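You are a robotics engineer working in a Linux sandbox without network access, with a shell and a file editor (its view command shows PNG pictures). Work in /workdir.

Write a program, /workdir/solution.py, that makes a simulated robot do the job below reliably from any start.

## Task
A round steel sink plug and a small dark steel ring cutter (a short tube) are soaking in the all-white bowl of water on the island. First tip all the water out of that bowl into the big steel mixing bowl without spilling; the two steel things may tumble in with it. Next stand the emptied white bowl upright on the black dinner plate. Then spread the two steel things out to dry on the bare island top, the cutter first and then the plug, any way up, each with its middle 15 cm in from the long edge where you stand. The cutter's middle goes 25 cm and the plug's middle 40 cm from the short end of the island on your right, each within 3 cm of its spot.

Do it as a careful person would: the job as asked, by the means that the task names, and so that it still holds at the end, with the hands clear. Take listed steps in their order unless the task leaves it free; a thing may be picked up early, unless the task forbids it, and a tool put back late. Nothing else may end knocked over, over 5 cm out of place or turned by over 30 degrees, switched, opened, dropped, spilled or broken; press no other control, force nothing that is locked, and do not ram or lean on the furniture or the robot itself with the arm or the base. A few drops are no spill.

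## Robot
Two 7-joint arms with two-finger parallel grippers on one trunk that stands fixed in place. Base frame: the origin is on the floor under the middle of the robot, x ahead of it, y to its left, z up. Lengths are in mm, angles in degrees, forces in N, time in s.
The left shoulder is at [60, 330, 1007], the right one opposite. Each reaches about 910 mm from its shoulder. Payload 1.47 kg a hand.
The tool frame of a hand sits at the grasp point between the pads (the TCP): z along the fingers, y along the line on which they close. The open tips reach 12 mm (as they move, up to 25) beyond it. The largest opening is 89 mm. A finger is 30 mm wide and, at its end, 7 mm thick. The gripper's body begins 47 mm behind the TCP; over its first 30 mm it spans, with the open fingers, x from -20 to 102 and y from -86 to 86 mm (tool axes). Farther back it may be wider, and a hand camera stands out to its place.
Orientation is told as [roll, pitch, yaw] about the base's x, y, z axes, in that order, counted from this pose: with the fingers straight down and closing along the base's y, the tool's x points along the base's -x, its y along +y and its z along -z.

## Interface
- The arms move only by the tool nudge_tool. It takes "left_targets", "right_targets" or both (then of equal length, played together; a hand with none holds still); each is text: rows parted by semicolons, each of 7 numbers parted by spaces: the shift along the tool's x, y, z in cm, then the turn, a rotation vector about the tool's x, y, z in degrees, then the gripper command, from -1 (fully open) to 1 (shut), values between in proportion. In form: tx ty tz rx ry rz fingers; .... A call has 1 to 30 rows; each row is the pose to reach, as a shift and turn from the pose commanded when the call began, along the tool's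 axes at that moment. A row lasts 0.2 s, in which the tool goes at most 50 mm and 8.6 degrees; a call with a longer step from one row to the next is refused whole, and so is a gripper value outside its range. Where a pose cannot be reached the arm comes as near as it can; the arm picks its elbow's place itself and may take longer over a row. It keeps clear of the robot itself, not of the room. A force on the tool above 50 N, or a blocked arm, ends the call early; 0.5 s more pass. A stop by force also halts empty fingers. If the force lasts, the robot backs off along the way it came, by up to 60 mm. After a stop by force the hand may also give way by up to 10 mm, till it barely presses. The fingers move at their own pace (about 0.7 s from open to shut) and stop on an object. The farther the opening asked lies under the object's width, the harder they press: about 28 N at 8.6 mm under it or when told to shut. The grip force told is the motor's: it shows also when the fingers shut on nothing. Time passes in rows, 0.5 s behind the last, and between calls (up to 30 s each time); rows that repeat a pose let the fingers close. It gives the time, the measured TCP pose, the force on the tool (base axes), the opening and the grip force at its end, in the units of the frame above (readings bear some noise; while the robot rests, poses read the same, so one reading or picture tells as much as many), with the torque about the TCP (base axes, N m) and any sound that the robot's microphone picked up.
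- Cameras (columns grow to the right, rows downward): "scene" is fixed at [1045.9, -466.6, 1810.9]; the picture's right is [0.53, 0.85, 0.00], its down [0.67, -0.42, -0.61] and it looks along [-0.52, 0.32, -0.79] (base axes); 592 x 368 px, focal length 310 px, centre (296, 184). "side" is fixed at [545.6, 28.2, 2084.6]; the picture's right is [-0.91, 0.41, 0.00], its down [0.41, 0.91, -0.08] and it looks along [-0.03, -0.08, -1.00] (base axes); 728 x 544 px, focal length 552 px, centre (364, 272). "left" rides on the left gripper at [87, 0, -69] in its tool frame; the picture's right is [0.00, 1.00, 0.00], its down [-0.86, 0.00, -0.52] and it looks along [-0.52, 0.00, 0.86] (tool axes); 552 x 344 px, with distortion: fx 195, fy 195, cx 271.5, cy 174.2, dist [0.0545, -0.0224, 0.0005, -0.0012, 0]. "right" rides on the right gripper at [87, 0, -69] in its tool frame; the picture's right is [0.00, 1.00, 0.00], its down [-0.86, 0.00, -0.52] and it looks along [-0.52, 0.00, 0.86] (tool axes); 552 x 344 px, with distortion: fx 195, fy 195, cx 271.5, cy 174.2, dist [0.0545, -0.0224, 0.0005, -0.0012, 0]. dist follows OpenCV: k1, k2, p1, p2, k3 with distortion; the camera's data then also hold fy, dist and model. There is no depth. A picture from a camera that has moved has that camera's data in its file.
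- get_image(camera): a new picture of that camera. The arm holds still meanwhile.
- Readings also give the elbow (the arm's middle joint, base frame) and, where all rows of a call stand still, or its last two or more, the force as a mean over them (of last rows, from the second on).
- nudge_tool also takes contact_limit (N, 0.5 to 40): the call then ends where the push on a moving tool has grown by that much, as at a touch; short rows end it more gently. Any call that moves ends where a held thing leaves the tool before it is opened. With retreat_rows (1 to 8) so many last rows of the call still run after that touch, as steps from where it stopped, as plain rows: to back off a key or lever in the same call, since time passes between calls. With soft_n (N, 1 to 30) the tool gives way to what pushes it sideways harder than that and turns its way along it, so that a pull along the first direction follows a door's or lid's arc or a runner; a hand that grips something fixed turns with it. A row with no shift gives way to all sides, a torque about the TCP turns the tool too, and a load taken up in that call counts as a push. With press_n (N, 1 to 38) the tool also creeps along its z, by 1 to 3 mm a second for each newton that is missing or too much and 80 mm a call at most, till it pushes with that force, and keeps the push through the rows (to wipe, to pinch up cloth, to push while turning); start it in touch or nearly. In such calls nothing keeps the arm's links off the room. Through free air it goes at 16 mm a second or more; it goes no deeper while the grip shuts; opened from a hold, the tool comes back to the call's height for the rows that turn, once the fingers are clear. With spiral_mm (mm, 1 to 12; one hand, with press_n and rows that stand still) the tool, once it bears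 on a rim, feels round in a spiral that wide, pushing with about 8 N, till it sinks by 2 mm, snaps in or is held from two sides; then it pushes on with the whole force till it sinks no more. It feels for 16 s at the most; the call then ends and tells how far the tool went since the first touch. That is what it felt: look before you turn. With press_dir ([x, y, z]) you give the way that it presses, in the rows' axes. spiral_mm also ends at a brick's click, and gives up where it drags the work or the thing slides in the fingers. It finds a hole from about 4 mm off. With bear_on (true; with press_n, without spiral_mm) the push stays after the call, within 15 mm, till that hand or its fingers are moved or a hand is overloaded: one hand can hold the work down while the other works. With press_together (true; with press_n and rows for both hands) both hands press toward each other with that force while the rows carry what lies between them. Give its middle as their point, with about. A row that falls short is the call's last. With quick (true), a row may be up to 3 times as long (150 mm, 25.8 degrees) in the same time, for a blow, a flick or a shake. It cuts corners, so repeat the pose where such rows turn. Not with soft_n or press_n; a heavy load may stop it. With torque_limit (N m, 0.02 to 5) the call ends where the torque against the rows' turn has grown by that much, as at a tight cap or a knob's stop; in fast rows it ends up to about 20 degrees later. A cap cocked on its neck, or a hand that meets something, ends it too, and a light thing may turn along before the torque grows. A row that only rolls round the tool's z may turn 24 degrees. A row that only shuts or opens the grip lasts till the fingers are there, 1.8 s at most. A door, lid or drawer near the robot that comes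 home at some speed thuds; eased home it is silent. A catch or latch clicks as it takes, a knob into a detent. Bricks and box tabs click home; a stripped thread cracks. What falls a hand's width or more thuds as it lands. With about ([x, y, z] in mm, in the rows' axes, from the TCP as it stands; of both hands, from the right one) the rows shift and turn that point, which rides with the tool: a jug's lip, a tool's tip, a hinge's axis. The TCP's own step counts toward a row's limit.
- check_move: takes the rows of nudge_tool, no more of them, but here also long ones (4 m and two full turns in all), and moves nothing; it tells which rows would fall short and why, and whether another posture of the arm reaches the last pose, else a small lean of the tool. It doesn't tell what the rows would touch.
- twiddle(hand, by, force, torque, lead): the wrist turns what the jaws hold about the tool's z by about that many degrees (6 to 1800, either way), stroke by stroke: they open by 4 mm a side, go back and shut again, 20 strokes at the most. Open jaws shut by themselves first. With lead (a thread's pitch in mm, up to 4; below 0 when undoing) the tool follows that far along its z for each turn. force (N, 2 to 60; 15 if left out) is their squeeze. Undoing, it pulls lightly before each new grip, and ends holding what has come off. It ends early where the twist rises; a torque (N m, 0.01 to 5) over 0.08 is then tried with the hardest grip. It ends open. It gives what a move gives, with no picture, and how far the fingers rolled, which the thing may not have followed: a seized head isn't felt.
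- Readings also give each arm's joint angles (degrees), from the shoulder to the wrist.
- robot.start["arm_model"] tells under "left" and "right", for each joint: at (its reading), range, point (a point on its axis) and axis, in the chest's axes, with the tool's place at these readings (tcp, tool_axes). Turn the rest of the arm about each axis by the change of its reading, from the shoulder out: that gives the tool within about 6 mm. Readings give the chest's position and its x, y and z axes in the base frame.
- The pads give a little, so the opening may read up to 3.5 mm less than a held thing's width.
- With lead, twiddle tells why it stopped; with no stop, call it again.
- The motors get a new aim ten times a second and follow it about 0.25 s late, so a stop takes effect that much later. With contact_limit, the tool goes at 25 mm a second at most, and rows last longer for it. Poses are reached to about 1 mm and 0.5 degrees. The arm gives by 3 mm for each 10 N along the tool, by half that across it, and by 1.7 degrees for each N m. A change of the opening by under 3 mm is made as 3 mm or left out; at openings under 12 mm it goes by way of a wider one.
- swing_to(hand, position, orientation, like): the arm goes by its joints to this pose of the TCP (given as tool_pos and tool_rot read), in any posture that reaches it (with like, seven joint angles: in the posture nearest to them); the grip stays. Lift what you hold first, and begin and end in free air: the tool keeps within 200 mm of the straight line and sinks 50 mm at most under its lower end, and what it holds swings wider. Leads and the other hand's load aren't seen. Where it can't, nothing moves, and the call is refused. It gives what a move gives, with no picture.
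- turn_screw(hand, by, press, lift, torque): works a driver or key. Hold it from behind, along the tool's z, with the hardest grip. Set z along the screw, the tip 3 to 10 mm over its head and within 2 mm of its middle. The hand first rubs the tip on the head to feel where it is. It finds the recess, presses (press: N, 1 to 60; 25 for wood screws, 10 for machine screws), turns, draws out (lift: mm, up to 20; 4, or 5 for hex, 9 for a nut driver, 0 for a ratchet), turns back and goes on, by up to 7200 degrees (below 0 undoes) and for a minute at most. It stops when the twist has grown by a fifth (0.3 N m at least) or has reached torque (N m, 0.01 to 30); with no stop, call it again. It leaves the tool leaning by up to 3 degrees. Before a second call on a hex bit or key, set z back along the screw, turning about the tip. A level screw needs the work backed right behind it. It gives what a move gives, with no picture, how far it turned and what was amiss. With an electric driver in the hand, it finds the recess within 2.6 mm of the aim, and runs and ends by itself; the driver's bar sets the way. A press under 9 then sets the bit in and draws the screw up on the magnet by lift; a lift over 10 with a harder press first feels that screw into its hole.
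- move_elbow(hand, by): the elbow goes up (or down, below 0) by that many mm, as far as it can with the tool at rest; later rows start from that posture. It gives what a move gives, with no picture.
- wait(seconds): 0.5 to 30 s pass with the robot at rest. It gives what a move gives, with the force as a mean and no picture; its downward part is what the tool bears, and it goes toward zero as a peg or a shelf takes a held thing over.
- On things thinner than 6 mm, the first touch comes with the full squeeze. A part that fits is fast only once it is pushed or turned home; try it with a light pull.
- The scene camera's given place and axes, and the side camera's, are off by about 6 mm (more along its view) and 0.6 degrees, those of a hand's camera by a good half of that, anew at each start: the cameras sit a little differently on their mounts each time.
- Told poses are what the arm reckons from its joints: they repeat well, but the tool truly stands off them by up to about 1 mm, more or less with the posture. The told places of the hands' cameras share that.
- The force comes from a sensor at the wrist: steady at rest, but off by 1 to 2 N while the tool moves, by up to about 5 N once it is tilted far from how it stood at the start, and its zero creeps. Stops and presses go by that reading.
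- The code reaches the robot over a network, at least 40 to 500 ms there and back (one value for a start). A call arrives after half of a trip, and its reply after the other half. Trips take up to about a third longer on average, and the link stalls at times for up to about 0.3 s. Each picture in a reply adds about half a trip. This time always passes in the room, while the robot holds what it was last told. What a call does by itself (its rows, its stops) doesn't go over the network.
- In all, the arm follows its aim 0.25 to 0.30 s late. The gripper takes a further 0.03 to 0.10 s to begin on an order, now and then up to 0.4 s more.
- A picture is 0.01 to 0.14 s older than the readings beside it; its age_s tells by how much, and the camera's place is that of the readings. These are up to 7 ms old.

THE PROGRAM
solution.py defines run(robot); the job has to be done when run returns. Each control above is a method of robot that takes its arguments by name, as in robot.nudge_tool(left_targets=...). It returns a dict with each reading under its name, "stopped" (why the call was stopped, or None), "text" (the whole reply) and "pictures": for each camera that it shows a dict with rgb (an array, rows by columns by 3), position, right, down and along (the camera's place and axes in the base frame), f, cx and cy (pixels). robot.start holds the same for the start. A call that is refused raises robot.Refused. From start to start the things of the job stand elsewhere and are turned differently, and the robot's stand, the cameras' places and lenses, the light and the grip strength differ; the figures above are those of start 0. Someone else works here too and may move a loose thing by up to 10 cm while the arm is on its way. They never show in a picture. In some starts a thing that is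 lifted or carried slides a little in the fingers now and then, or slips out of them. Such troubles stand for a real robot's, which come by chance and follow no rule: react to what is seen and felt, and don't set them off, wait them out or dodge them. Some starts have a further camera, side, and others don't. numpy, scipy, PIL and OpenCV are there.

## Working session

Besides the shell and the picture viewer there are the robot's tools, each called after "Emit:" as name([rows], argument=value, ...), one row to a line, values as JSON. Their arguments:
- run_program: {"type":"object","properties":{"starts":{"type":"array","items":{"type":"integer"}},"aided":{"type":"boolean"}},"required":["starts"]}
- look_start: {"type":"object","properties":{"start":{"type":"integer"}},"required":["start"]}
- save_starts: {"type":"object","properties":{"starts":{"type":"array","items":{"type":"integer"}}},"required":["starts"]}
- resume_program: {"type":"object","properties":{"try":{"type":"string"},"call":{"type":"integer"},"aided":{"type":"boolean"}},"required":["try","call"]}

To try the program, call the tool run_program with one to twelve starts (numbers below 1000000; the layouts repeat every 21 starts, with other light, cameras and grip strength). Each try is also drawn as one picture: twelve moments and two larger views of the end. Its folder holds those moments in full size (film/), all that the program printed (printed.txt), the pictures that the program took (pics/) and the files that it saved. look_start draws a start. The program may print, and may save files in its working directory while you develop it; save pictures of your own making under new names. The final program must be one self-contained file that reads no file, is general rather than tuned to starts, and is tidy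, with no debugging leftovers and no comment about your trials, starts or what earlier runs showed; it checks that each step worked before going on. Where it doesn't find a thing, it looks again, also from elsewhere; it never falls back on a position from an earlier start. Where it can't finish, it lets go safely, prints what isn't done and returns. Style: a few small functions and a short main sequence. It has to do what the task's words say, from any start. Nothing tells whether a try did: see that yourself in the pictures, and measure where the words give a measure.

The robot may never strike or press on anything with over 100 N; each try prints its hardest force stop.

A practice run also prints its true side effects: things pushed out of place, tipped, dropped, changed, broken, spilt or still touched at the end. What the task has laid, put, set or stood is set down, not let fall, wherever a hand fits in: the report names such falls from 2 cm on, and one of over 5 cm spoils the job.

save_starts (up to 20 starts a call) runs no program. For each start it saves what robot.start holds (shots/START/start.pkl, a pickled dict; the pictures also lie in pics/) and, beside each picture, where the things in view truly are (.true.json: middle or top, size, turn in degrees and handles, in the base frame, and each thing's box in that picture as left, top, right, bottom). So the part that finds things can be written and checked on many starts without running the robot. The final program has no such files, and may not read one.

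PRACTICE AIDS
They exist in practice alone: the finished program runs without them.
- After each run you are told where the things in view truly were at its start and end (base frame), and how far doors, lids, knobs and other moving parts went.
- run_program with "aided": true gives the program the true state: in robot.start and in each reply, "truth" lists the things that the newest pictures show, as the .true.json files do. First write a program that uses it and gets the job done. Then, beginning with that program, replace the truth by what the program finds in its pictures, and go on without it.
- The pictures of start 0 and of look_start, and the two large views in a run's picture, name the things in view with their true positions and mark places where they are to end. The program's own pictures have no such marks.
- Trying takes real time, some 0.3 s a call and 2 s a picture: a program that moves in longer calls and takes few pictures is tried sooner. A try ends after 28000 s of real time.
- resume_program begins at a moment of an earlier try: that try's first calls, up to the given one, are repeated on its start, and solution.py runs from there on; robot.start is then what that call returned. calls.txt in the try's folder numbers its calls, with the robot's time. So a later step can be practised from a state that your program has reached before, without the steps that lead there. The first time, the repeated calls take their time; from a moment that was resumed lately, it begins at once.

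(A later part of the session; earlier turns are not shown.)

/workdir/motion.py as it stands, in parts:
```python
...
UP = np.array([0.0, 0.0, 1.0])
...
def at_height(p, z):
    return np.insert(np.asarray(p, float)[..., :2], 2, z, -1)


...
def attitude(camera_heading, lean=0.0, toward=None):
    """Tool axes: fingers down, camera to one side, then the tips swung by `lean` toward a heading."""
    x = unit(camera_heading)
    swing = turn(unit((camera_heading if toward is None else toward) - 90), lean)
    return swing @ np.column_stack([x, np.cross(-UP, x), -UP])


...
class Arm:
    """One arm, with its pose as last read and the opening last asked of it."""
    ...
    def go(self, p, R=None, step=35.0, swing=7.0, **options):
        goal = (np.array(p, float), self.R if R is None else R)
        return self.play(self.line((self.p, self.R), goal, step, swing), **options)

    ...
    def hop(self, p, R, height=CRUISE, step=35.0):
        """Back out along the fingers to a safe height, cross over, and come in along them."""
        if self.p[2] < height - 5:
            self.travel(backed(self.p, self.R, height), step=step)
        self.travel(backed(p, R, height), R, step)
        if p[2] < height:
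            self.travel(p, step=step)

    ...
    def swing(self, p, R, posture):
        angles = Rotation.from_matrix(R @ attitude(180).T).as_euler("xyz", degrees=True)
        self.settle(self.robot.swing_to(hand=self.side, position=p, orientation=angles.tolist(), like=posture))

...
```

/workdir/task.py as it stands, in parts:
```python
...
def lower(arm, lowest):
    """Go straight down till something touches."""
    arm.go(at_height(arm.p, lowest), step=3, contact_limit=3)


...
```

Emit:
run_program(starts=[32,12], aided=true)

```text
start 32: the program ran to its end; ended at 539 s after 251 calls; force stops 0; side effects: mixing bowl was pushed out of place; picture: runs/018_start32/film.png
truly, at the start (base frame, mm): cereal bowl middle [560.0, -30.0, 934.0], turned -90.0 degrees; steel mixing bowl middle [536.0, 533.0, 963.0], turned 117.0 degrees; dinner plate middle [780.0, -100.0, 912.0], turned -90.0 degrees; dark steel cookie cutter middle [560.0, -52.0, 930.0], turned -90.0 degrees; concrete island top top [764.0, 630.0, 900.0], turned -90.0 degrees; plug middle [560.0, -30.0, 921.0], turned -90.0 degrees
truly, at the end (base frame, mm): cereal bowl middle [775.0, -95.0, 940.0], turned -86.0 degrees; steel mixing bowl middle [543.0, 533.0, 962.0], turned 16.0 degrees; dinner plate middle [780.0, -100.0, 912.0], turned -90.0 degrees; dark steel cookie cutter middle [481.0, -209.0, 910.0], turned -52.0 degrees; concrete island top top [764.0, 630.0, 900.0], turned -90.0 degrees; plug middle [485.0, -63.0, 913.0], turned 68.0 degrees; teaspoon middle [740.0, 140.0, 907.0], turned -10.0 degrees
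truly, parts that move: top right island unit pan drawer slides from 0 (shut) to 685 (open) mm: 0 at the start, 0 to 0 on the way, 0 at the end; middle right island unit pan drawer slides from 0 (shut) to 685 (open) mm: 0 at the start, 0 to 0 on the way, 0 at the end
The hand is not clear: the hand cannot get to [ 490. -176. 1150.].

start 12: the program ran to its end; ended at 421 s after 200 calls; force stops 0; side effects: none; picture: runs/018_start12/film.png
truly, at the start (base frame, mm): cereal bowl middle [410.0, -180.0, 934.0], turned -90.0 degrees; steel mixing bowl middle [342.0, 276.0, 962.0], turned 5.0 degrees; dinner plate middle [630.0, -250.0, 912.0], turned -90.0 degrees; dark steel cookie cutter middle [410.0, -202.0, 930.0], turned -90.0 degrees; concrete island top top [614.0, 480.0, 900.0], turned -90.0 degrees; plug middle [410.0, -180.0, 921.0], turned -90.0 degrees; teaspoon middle [590.0, -10.0, 907.0], turned -10.0 degrees
truly, at the end (base frame, mm): cereal bowl middle [639.0, -256.0, 940.0], turned -75.0 degrees; steel mixing bowl middle [342.0, 276.0, 962.0], turned 5.0 degrees; dinner plate middle [630.0, -250.0, 912.0], turned -90.0 degrees; dark steel cookie cutter middle [322.0, -365.0, 910.0], turned -161.0 degrees; concrete island top top [614.0, 480.0, 900.0], turned -90.0 degrees; plug middle [328.0, -208.0, 913.0], turned 80.0 degrees
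```

```bash
cd /workdir && cat > e4.py <<'E'
def run(robot):
    arm = Arm(robot, "left")
    arm.swing([450, 300, 1230], attitude(0, 25), [0, -25, 0, 110, 0, 70, 0])
    def M():
        o=robot.get_image(camera='scene')
        c=[t for t in o['truth'] if t['name']=='steel mixing bowl'][0]; print(c['centre'],c['yaw'],c['tilt'],end=' | ')
        return np.array(c['centre'][:2],float),c['tilt']
    m,t=M(); arm.opening=60
    z=1025 if t>90 else 904
    arm.hop(at_height(m,z+45),attitude(0)); lower(arm,z+10); p=arm.p
    if t>90:
        arm.go(p+(-60,80,0),step=12,press_n=14); M()
        arm.go(at_height(p,arm.p[2]),step=12,press_n=14)
    else:
        arm.go(p,attitude(70),swing=4,press_n=14)
    arm.go(arm.p+40*UP); arm.go(at_height(arm.p,1150)); M()
E
cat motion.py vision.py find.py task.py e4.py > solution.py
```

```text
(no output)
```

Emit:
run_program(starts=[11,4], aided=true)

```text
start 11: the program crashed; ended at 22 s after 13 calls; force stops 0; side effects: none; picture: runs/019_start11/film.png
truly, at the start (base frame, mm): cereal bowl middle [560.0, -30.0, 934.0], turned -90.0 degrees; steel mixing bowl middle [536.0, 533.0, 963.0], turned 117.0 degrees; dinner plate middle [780.0, -100.0, 912.0], turned -90.0 degrees; dark steel cookie cutter middle [560.0, -52.0, 930.0], turned -90.0 degrees; concrete island top top [764.0, 630.0, 900.0], turned -90.0 degrees; plug middle [560.0, -30.0, 921.0], turned -90.0 degrees
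truly, at the end (base frame, mm): 
[536.0, 533.0, 963.0] 117.0 180 | [480.0, 610.0, 962.0] 116.0 180 | Traceback (most recent call last):
  File "<frozen runpy>", line 203, in _run_module_as_main
  File "<frozen runpy>", line 88, in _run_code
  File "solution.py", line 829, in run
    arm.go(arm.p+40*UP); arm.go(at_height(arm.p,1150)); M()
                                                        ~^^
  File "solution.py", line 819, in M
    c=[t for t in o['truth'] if t['name']=='steel mixing bowl'][0]; print(c['centre'],c['yaw'],c['tilt'],end=' | ')
      ~~~~~~~~~~~~~~~~~~~~~~~~~~~~~~~~~~~~~~~~~~~~~~~~~~~~~~~~~^^^
IndexError: list index out of range

start 4: the program ran to its end; ended at 22 s after 11 calls; force stops 0; side effects: none; picture: runs/019_start4/film.png
truly, at the start (base frame, mm): cereal bowl middle [560.0, 70.0, 934.0], turned -90.0 degrees; steel mixing bowl middle [464.0, 406.0, 962.0], turned 171.0 degrees; dinner plate middle [780.0, 0.0, 912.0], turned -90.0 degrees; dark steel cookie cutter middle [560.0, 48.0, 930.0], turned -90.0 degrees; concrete island top top [764.0, 730.0, 900.0], turned -90.0 degrees; plug middle [560.0, 70.0, 921.0], turned -90.0 degrees
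truly, at the end (base frame, mm): cereal bowl middle [560.0, 70.0, 934.0], turned -90.0 degrees; steel mixing bowl middle [462.0, 403.0, 962.0], turned -174.0 degrees; dinner plate middle [780.0, 0.0, 912.0], turned -90.0 degrees; dark steel cookie cutter middle [560.0, 48.0, 930.0], turned -90.0 degrees; concrete island top top [764.0, 730.0, 900.0], turned -90.0 degrees; plug middle [560.0, 70.0, 921.0], turned -90.0 degrees; teaspoon middle [740.0, 240.0, 907.0], turned -10.0 degrees
truly, parts that move: right middle island unit door turns from 0 (shut) to 108 (open) degrees: 0 at the start, 0 to 0 on the way, 0 at the end
[464.0, 406.0, 962.0] 171.0 0 | [462.0, 403.0, 962.0] -174.0 0 |
```

```bash
cd /workdir && ls && cat mk.sh early.py && wc -l motion.py vision.py find.py flip.py task.py && cat motion.py
```

```text
base.py
camlib.py
crop.py
dev.py
ds.py
e1.py
e2.py
e3.py
e4.py
early.py
ev.sh
find.py
flip.py
kin.py
lg.py
lst.py
mk.sh
motion.py
pics
pics.py
runs
seen.pkl
set.pkl
sheet.py
shots
solution.py
start0
t1.py
t10.py
t11.py
t12.py
t13.py
t14.py
t15.py
t16.py
t17.py
t18.py
t19.py
t2.py
t20.py
t21.py
t22.py
t23.py
t3.py
t4.py
t5.py
t6.py
t7.py
t8.py
t9.py
task.py
v
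vision.py
vision_old.py
cat motion.py vision.py find.py flip.py task.py $@ > solution.py
STOP_EARLY=False
  165 motion.py
  135 vision.py
  183 find.py
   53 flip.py
  330 task.py
  866 total
"""Empty the white bowl into the mixing bowl, stand it on the plate, lay the cutter and the plug out to dry.

Lengths are in mm and angles in degrees, in the base frame. A pose is a TCP place p and tool axes R.
"""
import cv2
import numpy as np
from scipy.spatial.transform import Rotation

UP = np.array([0.0, 0.0, 1.0])
TOP = 900.0         # height of the island top
CRUISE = 1100.0     # height at which the hand passes over everything
OPEN = 89.0
RNG = np.random.default_rng(0)


class Trouble(Exception):
    """A step did not work."""


# ---------------------------------------------------------------- geometry and motion

def unit(heading):
    a = np.radians(heading)
    return np.stack([np.cos(a), np.sin(a), np.zeros_like(a)], -1)


def heading(v):
    return np.degrees(np.arctan2(v[1], v[0]))


def wrap(angle):
    return (angle + 180) % 360 - 180


def normed(v):
    return v / np.maximum(np.linalg.norm(v, axis=-1, keepdims=True), 1e-9)


def apart(a, b):
    """Distance on the level."""
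    return np.linalg.norm(np.asarray(a)[..., :2] - np.asarray(b)[..., :2], axis=-1)


def at_height(p, z):
    return np.insert(np.asarray(p, float)[..., :2], 2, z, -1)


def turn(axis, angle):
    return Rotation.from_rotvec(np.multiply(axis, angle), degrees=True).as_matrix()


def attitude(camera_heading, lean=0.0, toward=None):
    """Tool axes: fingers down, camera to one side, then the tips swung by `lean` toward a heading."""
    x = unit(camera_heading)
    swing = turn(unit((camera_heading if toward is None else toward) - 90), lean)
    return swing @ np.column_stack([x, np.cross(-UP, x), -UP])


def yaw_and_lean(R):
    """Tool axes as the camera's heading and a lean (rotation vector) that turns along with it."""
    lean = normed(np.cross(-UP, R[:, 2])) * np.degrees(np.arccos(np.clip(-R[2, 2], -1, 1)))
    yaw = heading(turn(lean, -1) @ R[:, 0])
    return yaw, turn(UP, -yaw) @ lean


class Arm:
    """One arm, with its pose as last read and the opening last asked of it."""

    def __init__(self, robot, side):
        self.robot, self.side, self.opening = robot, side, OPEN
        self.shoulder = np.add(robot.start["chest position"], robot.start["arm_model"][side]["point"][0])
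        self.settle(robot.start)
        self.mount = mount_error(robot.start["pictures"][side], self.p, self.R)

    def read(self, name):
        return np.array(self.reply[f"{self.side}_{name}"])

    def settle(self, reply):
        self.reply = reply
        self.p = self.read("tool_pos")
        self.R = Rotation.from_euler("xyz", self.read("tool_rot"), degrees=True).as_matrix() @ attitude(180)

    def view(self, reply=None):
        reply = reply or self.robot.get_image(camera=self.side)
        return View(reply["pictures"][self.side], self.R @ self.mount)

    def bearing(self, p):
        return heading(p[:2] - self.shoulder[:2])

    def roll(self, p, R):
        """The last joint's turn, 0 to 360, from its dead spot where the camera faces the shoulder."""
        return (yaw_and_lean(R)[0] - self.bearing(p - 247 * R[:, 2]) + 180) % 360

    def line(self, start, end, step, swing):
        """Poses from start to end, eased, with the wrist turning the way that its range allows."""
        (p0, R0), (p1, R1) = start, end
        (yaw0, lean0), (yaw1, lean1) = yaw_and_lean(R0), yaw_and_lean(R1)
        roll0, roll1 = self.roll(p0, R0), self.roll(p1, R1)
        if p0 is self.p:
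            joint = self.read("joint angles")[6] + 180
            roll0 = joint + wrap(roll0 - joint)
        yaw = roll1 - roll0 + wrap(yaw1 - yaw0 - roll1 + roll0)
        size = max(np.linalg.norm(p1 - p0) / step, (abs(yaw) + np.linalg.norm(lean1 - lean0)) / swing)
        return [(p0 + (p1 - p0) * s, turn(UP, yaw0 + yaw * s) @ turn(lean0 + (lean1 - lean0) * s, 1) @ attitude(0))
                for s in (1 - np.cos(np.linspace(0, np.pi, int(1.6 * size) + 2)[1:])) / 2]

    def rows(self, poses):
        rows, spin = [], np.zeros(3)
        for p, R, opening in ((*pose, self.opening)[:3] for pose in poses):
            before, spin = spin, Rotation.from_matrix(self.R.T @ R).as_rotvec(degrees=True)
            if np.linalg.norm(spin - before) > 180:
                spin = spin - 360 * normed(spin)
            rows.append([*self.R.T @ (p - self.p) / 10, *spin, 1 - 2 * opening / OPEN])
        return {f"{self.side}_targets": "; ".join(" ".join(f"{v:.3f}" for v in row) for row in rows)}

    def reaches(self, *goals):
        poses = [(self.p, self.R)]
        for goal in goals:
            poses += self.line(poses[-1], goal, 300, 60)
        return "short" not in self.robot.check_move(**self.rows(poses[1:][-30:]))["text"]

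    def play(self, poses, **options):
        """Run the poses, each with an opening of its own or none; False where a touch or a block ended them."""
        for i in range(0, len(poses), 30):
            part = poses[i:i + 30]
            self.settle(self.robot.nudge_tool(**self.rows(part), **options))
            if self.reply["stopped"] or np.linalg.norm(self.p - part[-1][0]) > 9:
                return False
        return True

    def go(self, p, R=None, step=35.0, swing=7.0, **options):
        goal = (np.array(p, float), self.R if R is None else R)
        return self.play(self.line((self.p, self.R), goal, step, swing), **options)

    def travel(self, p, R=None, step=35.0):
        R = self.R if R is None else R
        if not (self.reaches((p, R)) and self.go(p, R, step)):
            raise Trouble(f"the hand cannot get to {np.round(p)}")

    def hop(self, p, R, height=CRUISE, step=35.0):
        """Back out along the fingers to a safe height, cross over, and come in along them."""
        if self.p[2] < height - 5:
            self.travel(backed(self.p, self.R, height), step=step)
        self.travel(backed(p, R, height), R, step)
        if p[2] < height:
            self.travel(p, step=step)

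    def rise(self, height, step=35.0):
        self.travel(at_height(self.p, max(self.p[2], height)), step=step)

    def swing(self, p, R, posture):
        angles = Rotation.from_matrix(R @ attitude(180).T).as_euler("xyz", degrees=True)
        self.settle(self.robot.swing_to(hand=self.side, position=p, orientation=angles.tolist(), like=posture))

    def grip(self, opening):
        self.opening = min(opening, OPEN)
        self.play([(self.p, self.R)])
        return self.read("finger_gap")

    def holds(self):
        return self.opening == 0 and self.read("finger_gap") > 3


def backed(p, R, height):
    return p + R[:, 2] * max(0, height - p[2]) / R[2, 2]
```

```bash
cd /workdir && cat task.py flip.py
```

```text
# ---------------------------------------------------------------- the white bowl

# the pouring lip's path: tilt, distance past the mixing bowl's middle, height over the island
LIP_PATH = np.array([[0, 55, 225], [15, 65, 130], [30, 55, 90], [45, 40, 65], [60, 15, 52], [75, -10, 45],
                     [90, -32, 45], [105, -38, 47], [120, -45, 65]])


def bowl_pose(foot, way, tilt=0.0, pivot=(0, 0, 0)):
    """The hand's pose on the white bowl, which faces `way` from the hand and is tipped about a point of its own."""
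    tip = turn(UP, way) @ turn((0, 1, 0), tilt)
    return foot + turn(UP, way) @ pivot + tip @ np.subtract((-66.5, 0, 50), pivot), tip @ attitude(-90, 23, 0)


def take_bowl(arm, place, outline=WHITE_BOWL, floor=TOP):
    """Pinch the white bowl's near wall and lift it; gives the place where it stood."""
    for _ in range(5):
        arm.opening = 32
        p, R = bowl_pose(at_height(place, floor), arm.bearing(place))
        arm.hop(p - 90 * R[:, 2], R, CRUISE if apart(arm.p, p) > 150 else 0)
        before, place = place, locate(arm, outline, place, 0.45)
        if apart(before, place) > 25:
            continue
        p, R = bowl_pose(at_height(place, floor), arm.bearing(place))
        arm.travel(p - 60 * R[:, 2], R)
        if arm.go(p, step=8, contact_limit=5) and 8 < arm.grip(0) < 20:
            arm.travel(p + 25 * UP, step=8)
            if arm.holds():
                return place
        arm.grip(32)
        arm.travel(arm.p - 80 * arm.R[:, 2])
    raise Trouble("the white bowl could not be taken")


def bowl_is_empty(arm):
    """Whether the inside of the held bowl shows white all over."""
    p, R = bowl_pose(np.zeros(3), 0.0)
    inside = np.vstack([ring(z * UP, UP, r, 40)[0] for r, z in ((15, 9), (30, 12), (45, 22), (55, 34), (63, 48))])
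    bright = arm.view().tones_at(arm.p + (inside[inside[:, 0] > 10] - p) @ R @ arm.R.T)[:, 0]
    return np.mean(bright < np.nanmedian(bright) - 0.6) < 0.03


def pour(arm, mixing):
    """Tip the held bowl out low inside the mixing bowl; gives that bowl's place."""
    def pose(tilt, rise=0.0):
        past, height = (np.interp(tilt, LIP_PATH[:, 0], LIP_PATH[:, k]) for k in (1, 2))
        way = arm.bearing(mixing) + 90
        return bowl_pose(at_height(mixing, TOP + height + rise - 68) + (past - 75) * unit(way), way, tilt, (75, 0, 68))

    arm.rise(pose(0)[0][2], 25)
    for _ in range(3):
        arm.travel(*pose(0), step=30)
        before, mixing = mixing, locate(arm, MIXING_BOWL, mixing, 0.13)
        if apart(before, mixing) < 25:
            break
    for last in (112, 120, 120):
        arm.travel(*pose(0), step=20)
        tipped = arm.holds() and arm.play([pose(tilt) for tilt in [*np.arange(2, last, 2.0)] + [last] * 8])
        arm.rise(pose(last, 110)[0][2], 20)
        empty = tipped and arm.holds() and bowl_is_empty(arm)
        arm.travel(*pose(0), step=30)
        if empty:
            return mixing
    raise Trouble("the white bowl did not come empty")


def set_bowl_down(arm, place, floor):
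    """Stand the held bowl at a place. At the end of the arm's reach its near edge goes down first."""
    way, beyond = arm.bearing(place), max(0, apart(place, arm.shoulder) - 818)
    tilt = np.clip((beyond - 10) / 5.3, 0, 11)
    foot = at_height(place, floor) - (beyond - 5.3 * tilt) * unit(way)
    p, R = bowl_pose(foot, way, -tilt, (-33, 0, 0))
    arm.travel(p + 25 * UP, R, step=25)
    lower(arm, p[2] - 10)
    arm.grip(22)
    arm.grip(32)
    arm.travel(arm.p - 80 * arm.R[:, 2], step=15)


def stand_on_plate(arm, plate):
    for _ in range(3):
        for _ in range(3):
            way = arm.bearing(plate)
            arm.travel(*bowl_pose(at_height(plate, TOP + 140) - 110 * unit(way), way), step=30)
            before, plate = plate, locate(arm, PLATE, plate, 0.13)
            if apart(before, plate) < 40:
                break
        if not arm.holds():
            break
        set_bowl_down(arm, plate, TOP + 6)
        bowl = locate(arm, BOWL_ON_PLATE, plate, 0.45)
        if apart(bowl, plate) < 45:
            return
        take_bowl(arm, bowl, BOWL_ON_PLATE, TOP + 6)
    raise Trouble("the white bowl is not on the plate")


def lower(arm, lowest):
    """Go straight down till something touches."""
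    arm.go(at_height(arm.p, lowest), step=3, contact_limit=3)


# ---------------------------------------------------------------- the cutter and the plug

def middle(name, g):
    return g[:3] + (9.5 if name == "plug" else 0) * g[3:]


def tip_reach(opening):
    return np.sqrt(55 ** 2 - (opening / 2 - 9) ** 2) - 30


def finger_points(opening):
    """Points on the ends of the fingers, in tool axes."""
    return np.array([(x, side * (opening / 2 + out), tip_reach(opening) - back) for x in np.linspace(-15, 15, 5)
                     for out, back in ((0, 0), (7, 0), (0, 8), (7, 8), (0, 16), (9, 20)) for side in (1, -1)])


def body_points(opening):
    """Points on the knuckles, the gripper's body and its camera, in tool axes."""
    knuckles = [(x, opening / 2 + out, tip_reach(opening) - back) for x in (-15, 15) for out, back in ((24, 38), (46, 58))]
    body = [(x, y, z) for x, y in ((-40, 0), (-36, 45), (-18, 62), (18, 62), (36, 45)) for z in range(-80, -180, -14)]
    half = np.array(knuckles + body + [(108, 28, -42), (108, 28, -68), (108, 28, -95), (70, 28, -42)])
    return np.vstack([half, half * (1, -1, 1)])


def way_out(R):
    """The way nearest to straight up that lies in the plane of the pads."""
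    return normed(UP - R[:, 1] * R[2, 1])


def grasp_near(name, g, camera, lean, toward, aside, deep):
    """The grasp that comes nearest to a wish: pose, the width held, and how well the pads cover the thing (0 to 1)."""
    R, axis = attitude(camera, lean, camera + toward), g[3:]
    if name == "cutter" and abs(R[:, 1] @ axis) > 0.7:
        width, y, touch = 30, axis * np.sign(R[:, 1] @ axis), ring(g[:3], axis, 9.5, 8)[0]
    else:
        width, span = (20, (-13, 13)) if name == "cutter" else (19, (15, 21)) if axis[2] > 0 else (68, (-2, 2))
        y, touch = normed(R[:, 1] - axis * (R[:, 1] @ axis)), g[:3] + np.linspace(*span, 7)[:, None] * axis
    z = normed(R[:, 2] - y * (R[:, 2] @ y))
    R = np.column_stack([np.cross(y, z), y, z])
    x, _, z = ((touch - touch.mean(0)) @ R).T
    cover = np.clip(np.minimum(15 - np.abs(x - aside), deep - z) / 8, 0, 1).mean()
    return touch.mean(0) + R @ (aside, 0, deep - tip_reach(width)), R, width, cover


def level_lean(name, g, R):
    """The hand's lean that sets a thing down level from this grasp."""
    down = R.T @ (-UP if name == "cutter" else -g[3:] * np.sign(g[5]))
    return np.degrees(np.arctan2(-down[0], down[2]))


def leans_at(arm, spot):
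    """The least and the most that the hand may lean when it sets something down at a spot."""
    return np.clip((apart(spot, arm.shoulder) - 600) / 5, 0, 30), 35


def room_for(name, seen, mixing, p, R, width):
    """How far the hand stays clear of the ground, the mixing bowl, the other steel thing and the plug's disc."""
    g, inside = seen[name], in_bowl(seen[name], mixing)
    tips = p + np.vstack([finger_points(width + 15), finger_points(width)]) @ R.T
    body = p + body_points(width + 15) @ R.T
    room = [np.min(tips[:, 2] - ground(tips, mixing, inside)) + 1, np.min(body[:, 2] - ground(body, mixing, inside, 6))]
    room += [distance(np.vstack([tips, tips + 14 * way_out(R), body]), other, seen[other]).min() - 1
             for other in seen if other != name]
    if width == 19:
        room.append(np.min((tips - g[:3]) @ g[3:]) - 4)
    return min(room)


def plan_grasp(arm, name, seen, mixing, leans):
    """The fullest grasp that has room and suits the set-down; None if all are blocked."""
    def rated(wish):
        p, R, width, cover = grasp_near(name, seen[name], *wish)
        room, level = room_for(name, seen, mixing, p, R, width), level_lean(name, seen[name], R)
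        handy = R[2, 2] < -0.72 and 35 < arm.roll(p, R) < 325 and 170 < apart(p - 247 * R[:, 2], arm.shoulder) < 650
        merit = 10 * cover + 0.6 * min(room, 3) - 0.05 * abs(level - np.clip(level, *leans)) - 6 * (1 + R[2, 2])
        return merit + 3 * min(room, 0) - 30 * ((room < 0) + (cover < 0.2) + 2 * (not handy)), wish, (p, R, width)

    wishes = RNG.uniform((0, 0, -70, -11, 0), (360, 35, 70, 11, 12), (1500, 5))
    options = sorted(map(rated, wishes), key=lambda option: -option[0])[:12]
    for _ in range(80):
        options = [max(option, rated(option[1] + RNG.normal(size=5) * (6, 3, 12, 1.5, 1)), key=lambda o: o[0])
                   for option in options]
    for merit, _, (p, R, width) in sorted(options, key=lambda option: -option[0]):
        if merit > -10 and arm.reaches((at_height(p, CRUISE), R), (p, R)):
            return p, R, width


def covered(seen):
    """Whether the plug lies in the way of lifting the cutter."""
    g = seen["cutter"]
    above = g[:3] + np.linspace(-14, 14, 5)[:, None, None] * g[3:] + np.arange(12, 45, 4)[:, None] * UP
    return "plug" in seen and distance(above, "plug", seen["plug"]).min() < 6


def pick(arm, p, R, width):
    """Close on a thing and lift it a little; whether it came along."""
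    clear = p + 35 * way_out(R)
    arm.rise(CRUISE - 30)
    arm.opening = width + 15
    arm.travel(at_height(clear, CRUISE - 30), R)
    if arm.go(clear, step=20, contact_limit=5):
        if not arm.go(p, step=4, contact_limit=3):
            arm.go(arm.p + 2 * way_out(R))
        if np.linalg.norm(arm.p - p) < 9 and not width - 8 < arm.grip(0) < width + 14:
            arm.grip(width + 15)
        arm.go(clear, step=8)
    return arm.holds()


def release(arm):
    """Set the held steel thing down right under the hand; False if it slipped out first."""
    lower(arm, TOP + 15)
    held = arm.holds()
    arm.grip(max(arm.read("finger_gap"), 19) + 12)
    arm.travel(arm.p + 40 * UP, step=10)
    return held


def carry(arm, p, R, mixing):
    """Take a held thing to a pose, low except near the mixing bowl; False if it slips out on the way."""
    legs = [(p, R)]
    if apart(arm.p, mixing) < 240:
        past = p if apart(p, mixing) < 250 else at_height(mixing + 250 * normed(p[:2] - mixing), p[2])
        legs = [(at_height(arm.p, CRUISE - 15), arm.R), (at_height(past, CRUISE - 15), R), (past, R), (p, R)]
    for leg in legs:
        arrived = arm.go(*leg, step=22)
        if not arm.holds():
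            return False
        if not arrived:
            raise Trouble(f"the hand cannot get to {np.round(leg[0])}")
    return True


def shift(arm, name, g, grasp, spot, camera_heading, leans, mixing):
    """Pick a thing and set it down at a spot; False if it was missed or slipped out."""
    p, R, _ = grasp
    lay = attitude(camera_heading, np.clip(level_lean(name, g, R), *leans))
    above = at_height(spot - lay @ R.T @ (middle(name, g) - p), TOP + 68)
    return pick(arm, *grasp) and carry(arm, above, lay, mixing) and release(arm)


def move_plug_aside(arm, seen, mixing):
    """Lay the plug across the mixing bowl's floor from the cutter, with the hand's camera to the inside."""
    inward = heading(seen.get("cutter", seen["plug"])[:2] - mixing)
    grasp = plan_grasp(arm, "plug", seen, mixing, (8, 15))
    if grasp:
        shift(arm, "plug", seen["plug"], grasp, at_height(mixing, TOP) - 26 * unit(inward),
              inward + np.clip(wrap(arm.bearing(mixing) - inward), -55, 55), (8, 15), mixing)


def search_places(arm, last, spot, mixing):
    """Where to look for a thing that is not where it was expected, the likeliest first."""
    around = np.vstack([grid(centre, 180, 180) for centre in (last, spot) if not in_bowl(centre, mixing)])
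    return [mixing] + [place for place in around if apart(place, mixing) > 150 and 250 < apart(place, arm.shoulder) < 800]


def lay_out(arm, name, place, spot, mixing):
    """Bring a steel thing to its spot from wherever it is, till it is seen there; gives the mixing bowl's place."""
    places, shifts, leans, set_down = [place], 0, leans_at(arm, spot), True
    for _ in range(20):
        places = places or search_places(arm, place, spot, mixing)
        place, arm.opening = places.pop(0), OPEN
        if in_bowl(place, mixing):
            arm.rise(CRUISE)
            place = mixing = watch_mixing_bowl(arm, mixing)
        seen = inspect(arm, place, mixing)
        if set_down and name in seen and apart(middle(name, seen[name]), spot) < 17:
            return mixing
        grasp = name in seen and not (name == "cutter" and covered(seen)) and plan_grasp(arm, name, seen, mixing, leans)
        if grasp:
            set_down = shift(arm, name, seen[name], grasp, spot, arm.bearing(spot), leans, mixing)
            places = [(arm.p + 20 * arm.R[:, 2])[:2]]
        elif name == "cutter" and in_bowl(place, mixing) and "plug" in seen and shifts < 4:
            move_plug_aside(arm, seen, mixing)
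            places, shifts = [mixing], shifts + 1
        elif name in seen:
            places = [seen[name][:2]]
    raise Trouble(f"the {name} is not on its spot")


# ---------------------------------------------------------------- the job

def let_go(arm, bare):
    """Set whatever the hand holds down on a bare place, and lift the hand clear."""
    if arm.holds():
        arm.rise(CRUISE + 50, 20)
        if arm.read("finger_gap") < 16.5:
            arm.travel(*bowl_pose(at_height(bare, TOP + 150), arm.bearing(bare)), step=20)
            set_bowl_down(arm, bare, TOP)
        else:
            arm.hop(at_height(bare, TOP + 72), attitude(arm.bearing(bare), 15), step=20)
            release(arm)
    arm.rise(CRUISE + 50, 20)


def run(robot):
    todo = ["empty the white bowl", "stand it on the plate", "lay out the cutter", "lay out the plug"]
    arm, other, white = Arm(robot, "left"), Arm(robot, "right"), None
    try:
        views = [arm.view(robot.start), other.view(robot.start)] + room_views(robot)
        other.swing([-30, -840, 1180], attitude(-10), [-100, 12, 0, 70, 0, 85, -90])
        arm.swing([450, 300, 1230], attitude(0, 25), [0, -25, 0, 110, 0, 70, 0])
        white, plate, mixing, upturned = survey(arm, views)
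        corner = find_corner(arm, views, white)
        if upturned:
            right_mixing_bowl(arm, mixing, corner)
        if STOP_EARLY:
            watch_mixing_bowl(arm, mixing)
            return
        mixing = watch_mixing_bowl(arm, mixing)
        white = take_bowl(arm, white)
        mixing = pour(arm, mixing)
        todo.pop(0)
        stand_on_plate(arm, plate)
        todo.pop(0)
        spots = {"cutter": on_island(corner, 150, 250), "plug": on_island(corner, 150, 400)}
        for name, spot in spots.items():
            mixing = lay_out(arm, name, mixing, spot, mixing)
            todo.pop(0)
        todo.append("check that the cutter has stayed on its spot")
        lay_out(arm, "cutter", spots["cutter"], spots["cutter"], mixing)
    except (Trouble, robot.Refused) as trouble:
        print(f"Stopped: {trouble}. Not done: {'; '.join(todo)}.")
    try:
        let_go(arm, white)
    except (Trouble, robot.Refused) as trouble:
        print(f"The hand is not clear: {trouble}.")


# ---------------------------------------------------------------- a mixing bowl that stands upside down

def drag(arm, place, goal):
    """Slide the upturned bowl by pressing on its base; gives the place where it is seen in the end."""
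    for _ in range(5):
        arm.opening = 0
        arm.hop(*aim(at_height(place, TOP + 60), arm.bearing(place), 330, min(look_lean(arm, place), 25)))
        place = locate(arm, UPTURNED_BOWL, place, 0.3)
        if apart(place, goal) < 15:
            return place
        arm.travel(at_height(place, TOP + 170), attitude(arm.bearing(place)))
        lower(arm, TOP + 140)
        arm.go(at_height(goal + 10 * normed(goal - place), arm.p[2]), step=12, press_n=12)
        arm.go(arm.p + 40 * UP)
        place = goal
    raise Trouble("the upturned mixing bowl does not slide")


def rim_pose(rim, way, tilt):
    """Pose and opening of the hand at the rim of the mixing bowl, tipped toward `way` from upside down."""
    R, opening = attitude(way + 90, min(95 + 0.35 * tilt, 169 - tilt), way), max(OPEN - 1.4 * tilt, 12) * (tilt < 56)
    return rim + R @ (0, max(opening / 2 - 3.5, 0), 18), R, opening


def right_mixing_bowl(arm, home, corner):
    """Slide the bowl to overhang the edge, hook and pinch its rim, turn it over and stand it where it was."""
    way, inward = corner[2], (home - corner[:2]) @ unit(corner[2])[:2]
    place = drag(arm, home, (at_height(home, TOP) + (66 - inward) * unit(way) + 150 * unit(way + 90))[:2])
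    far = at_height(place, TOP + 3) + 126 * unit(way)
    arc = [rim_pose(far + 252 * (np.sin(np.radians(t)) * UP - np.cos(np.radians(t)) * unit(way)), way, t)
           for t in np.linspace(0, 55, 30)]
    p, R, arm.opening = arc[0]
    arm.travel(at_height(p - 60 * unit(way), CRUISE + 30), R)
    arm.travel(p - 60 * unit(way) - 12 * UP, step=20)
    arm.view(); room_views(arm.robot)
    arm.go(p - 12 * UP, step=6, contact_limit=4)
    arm.travel(p, step=4)
    arm.play(arc)
    arm.view(); room_views(arm.robot)
    arm.grip(0)
    if not arm.holds():
        raise Trouble("missed")
    start, end = at_height(arm.p, TOP + 285), at_height(home, TOP + 285) + 125 * unit(way - 90)
    arm.rise(start[2], 10)
    arm.play([rim_pose(start + (end - start) * s, way - 90 * s, 56 + 124 * s) for s in (1 - np.cos(np.linspace(0, np.pi, 60))) / 2])
    arm.view(); room_views(arm.robot)
    arm.travel(at_height(arm.p, TOP + 140), step=15)
    lower(arm, TOP + 90)
    arm.grip(18)
    arm.grip(30)
    arm.travel(arm.p - 90 * arm.R[:, 2], step=15)
```

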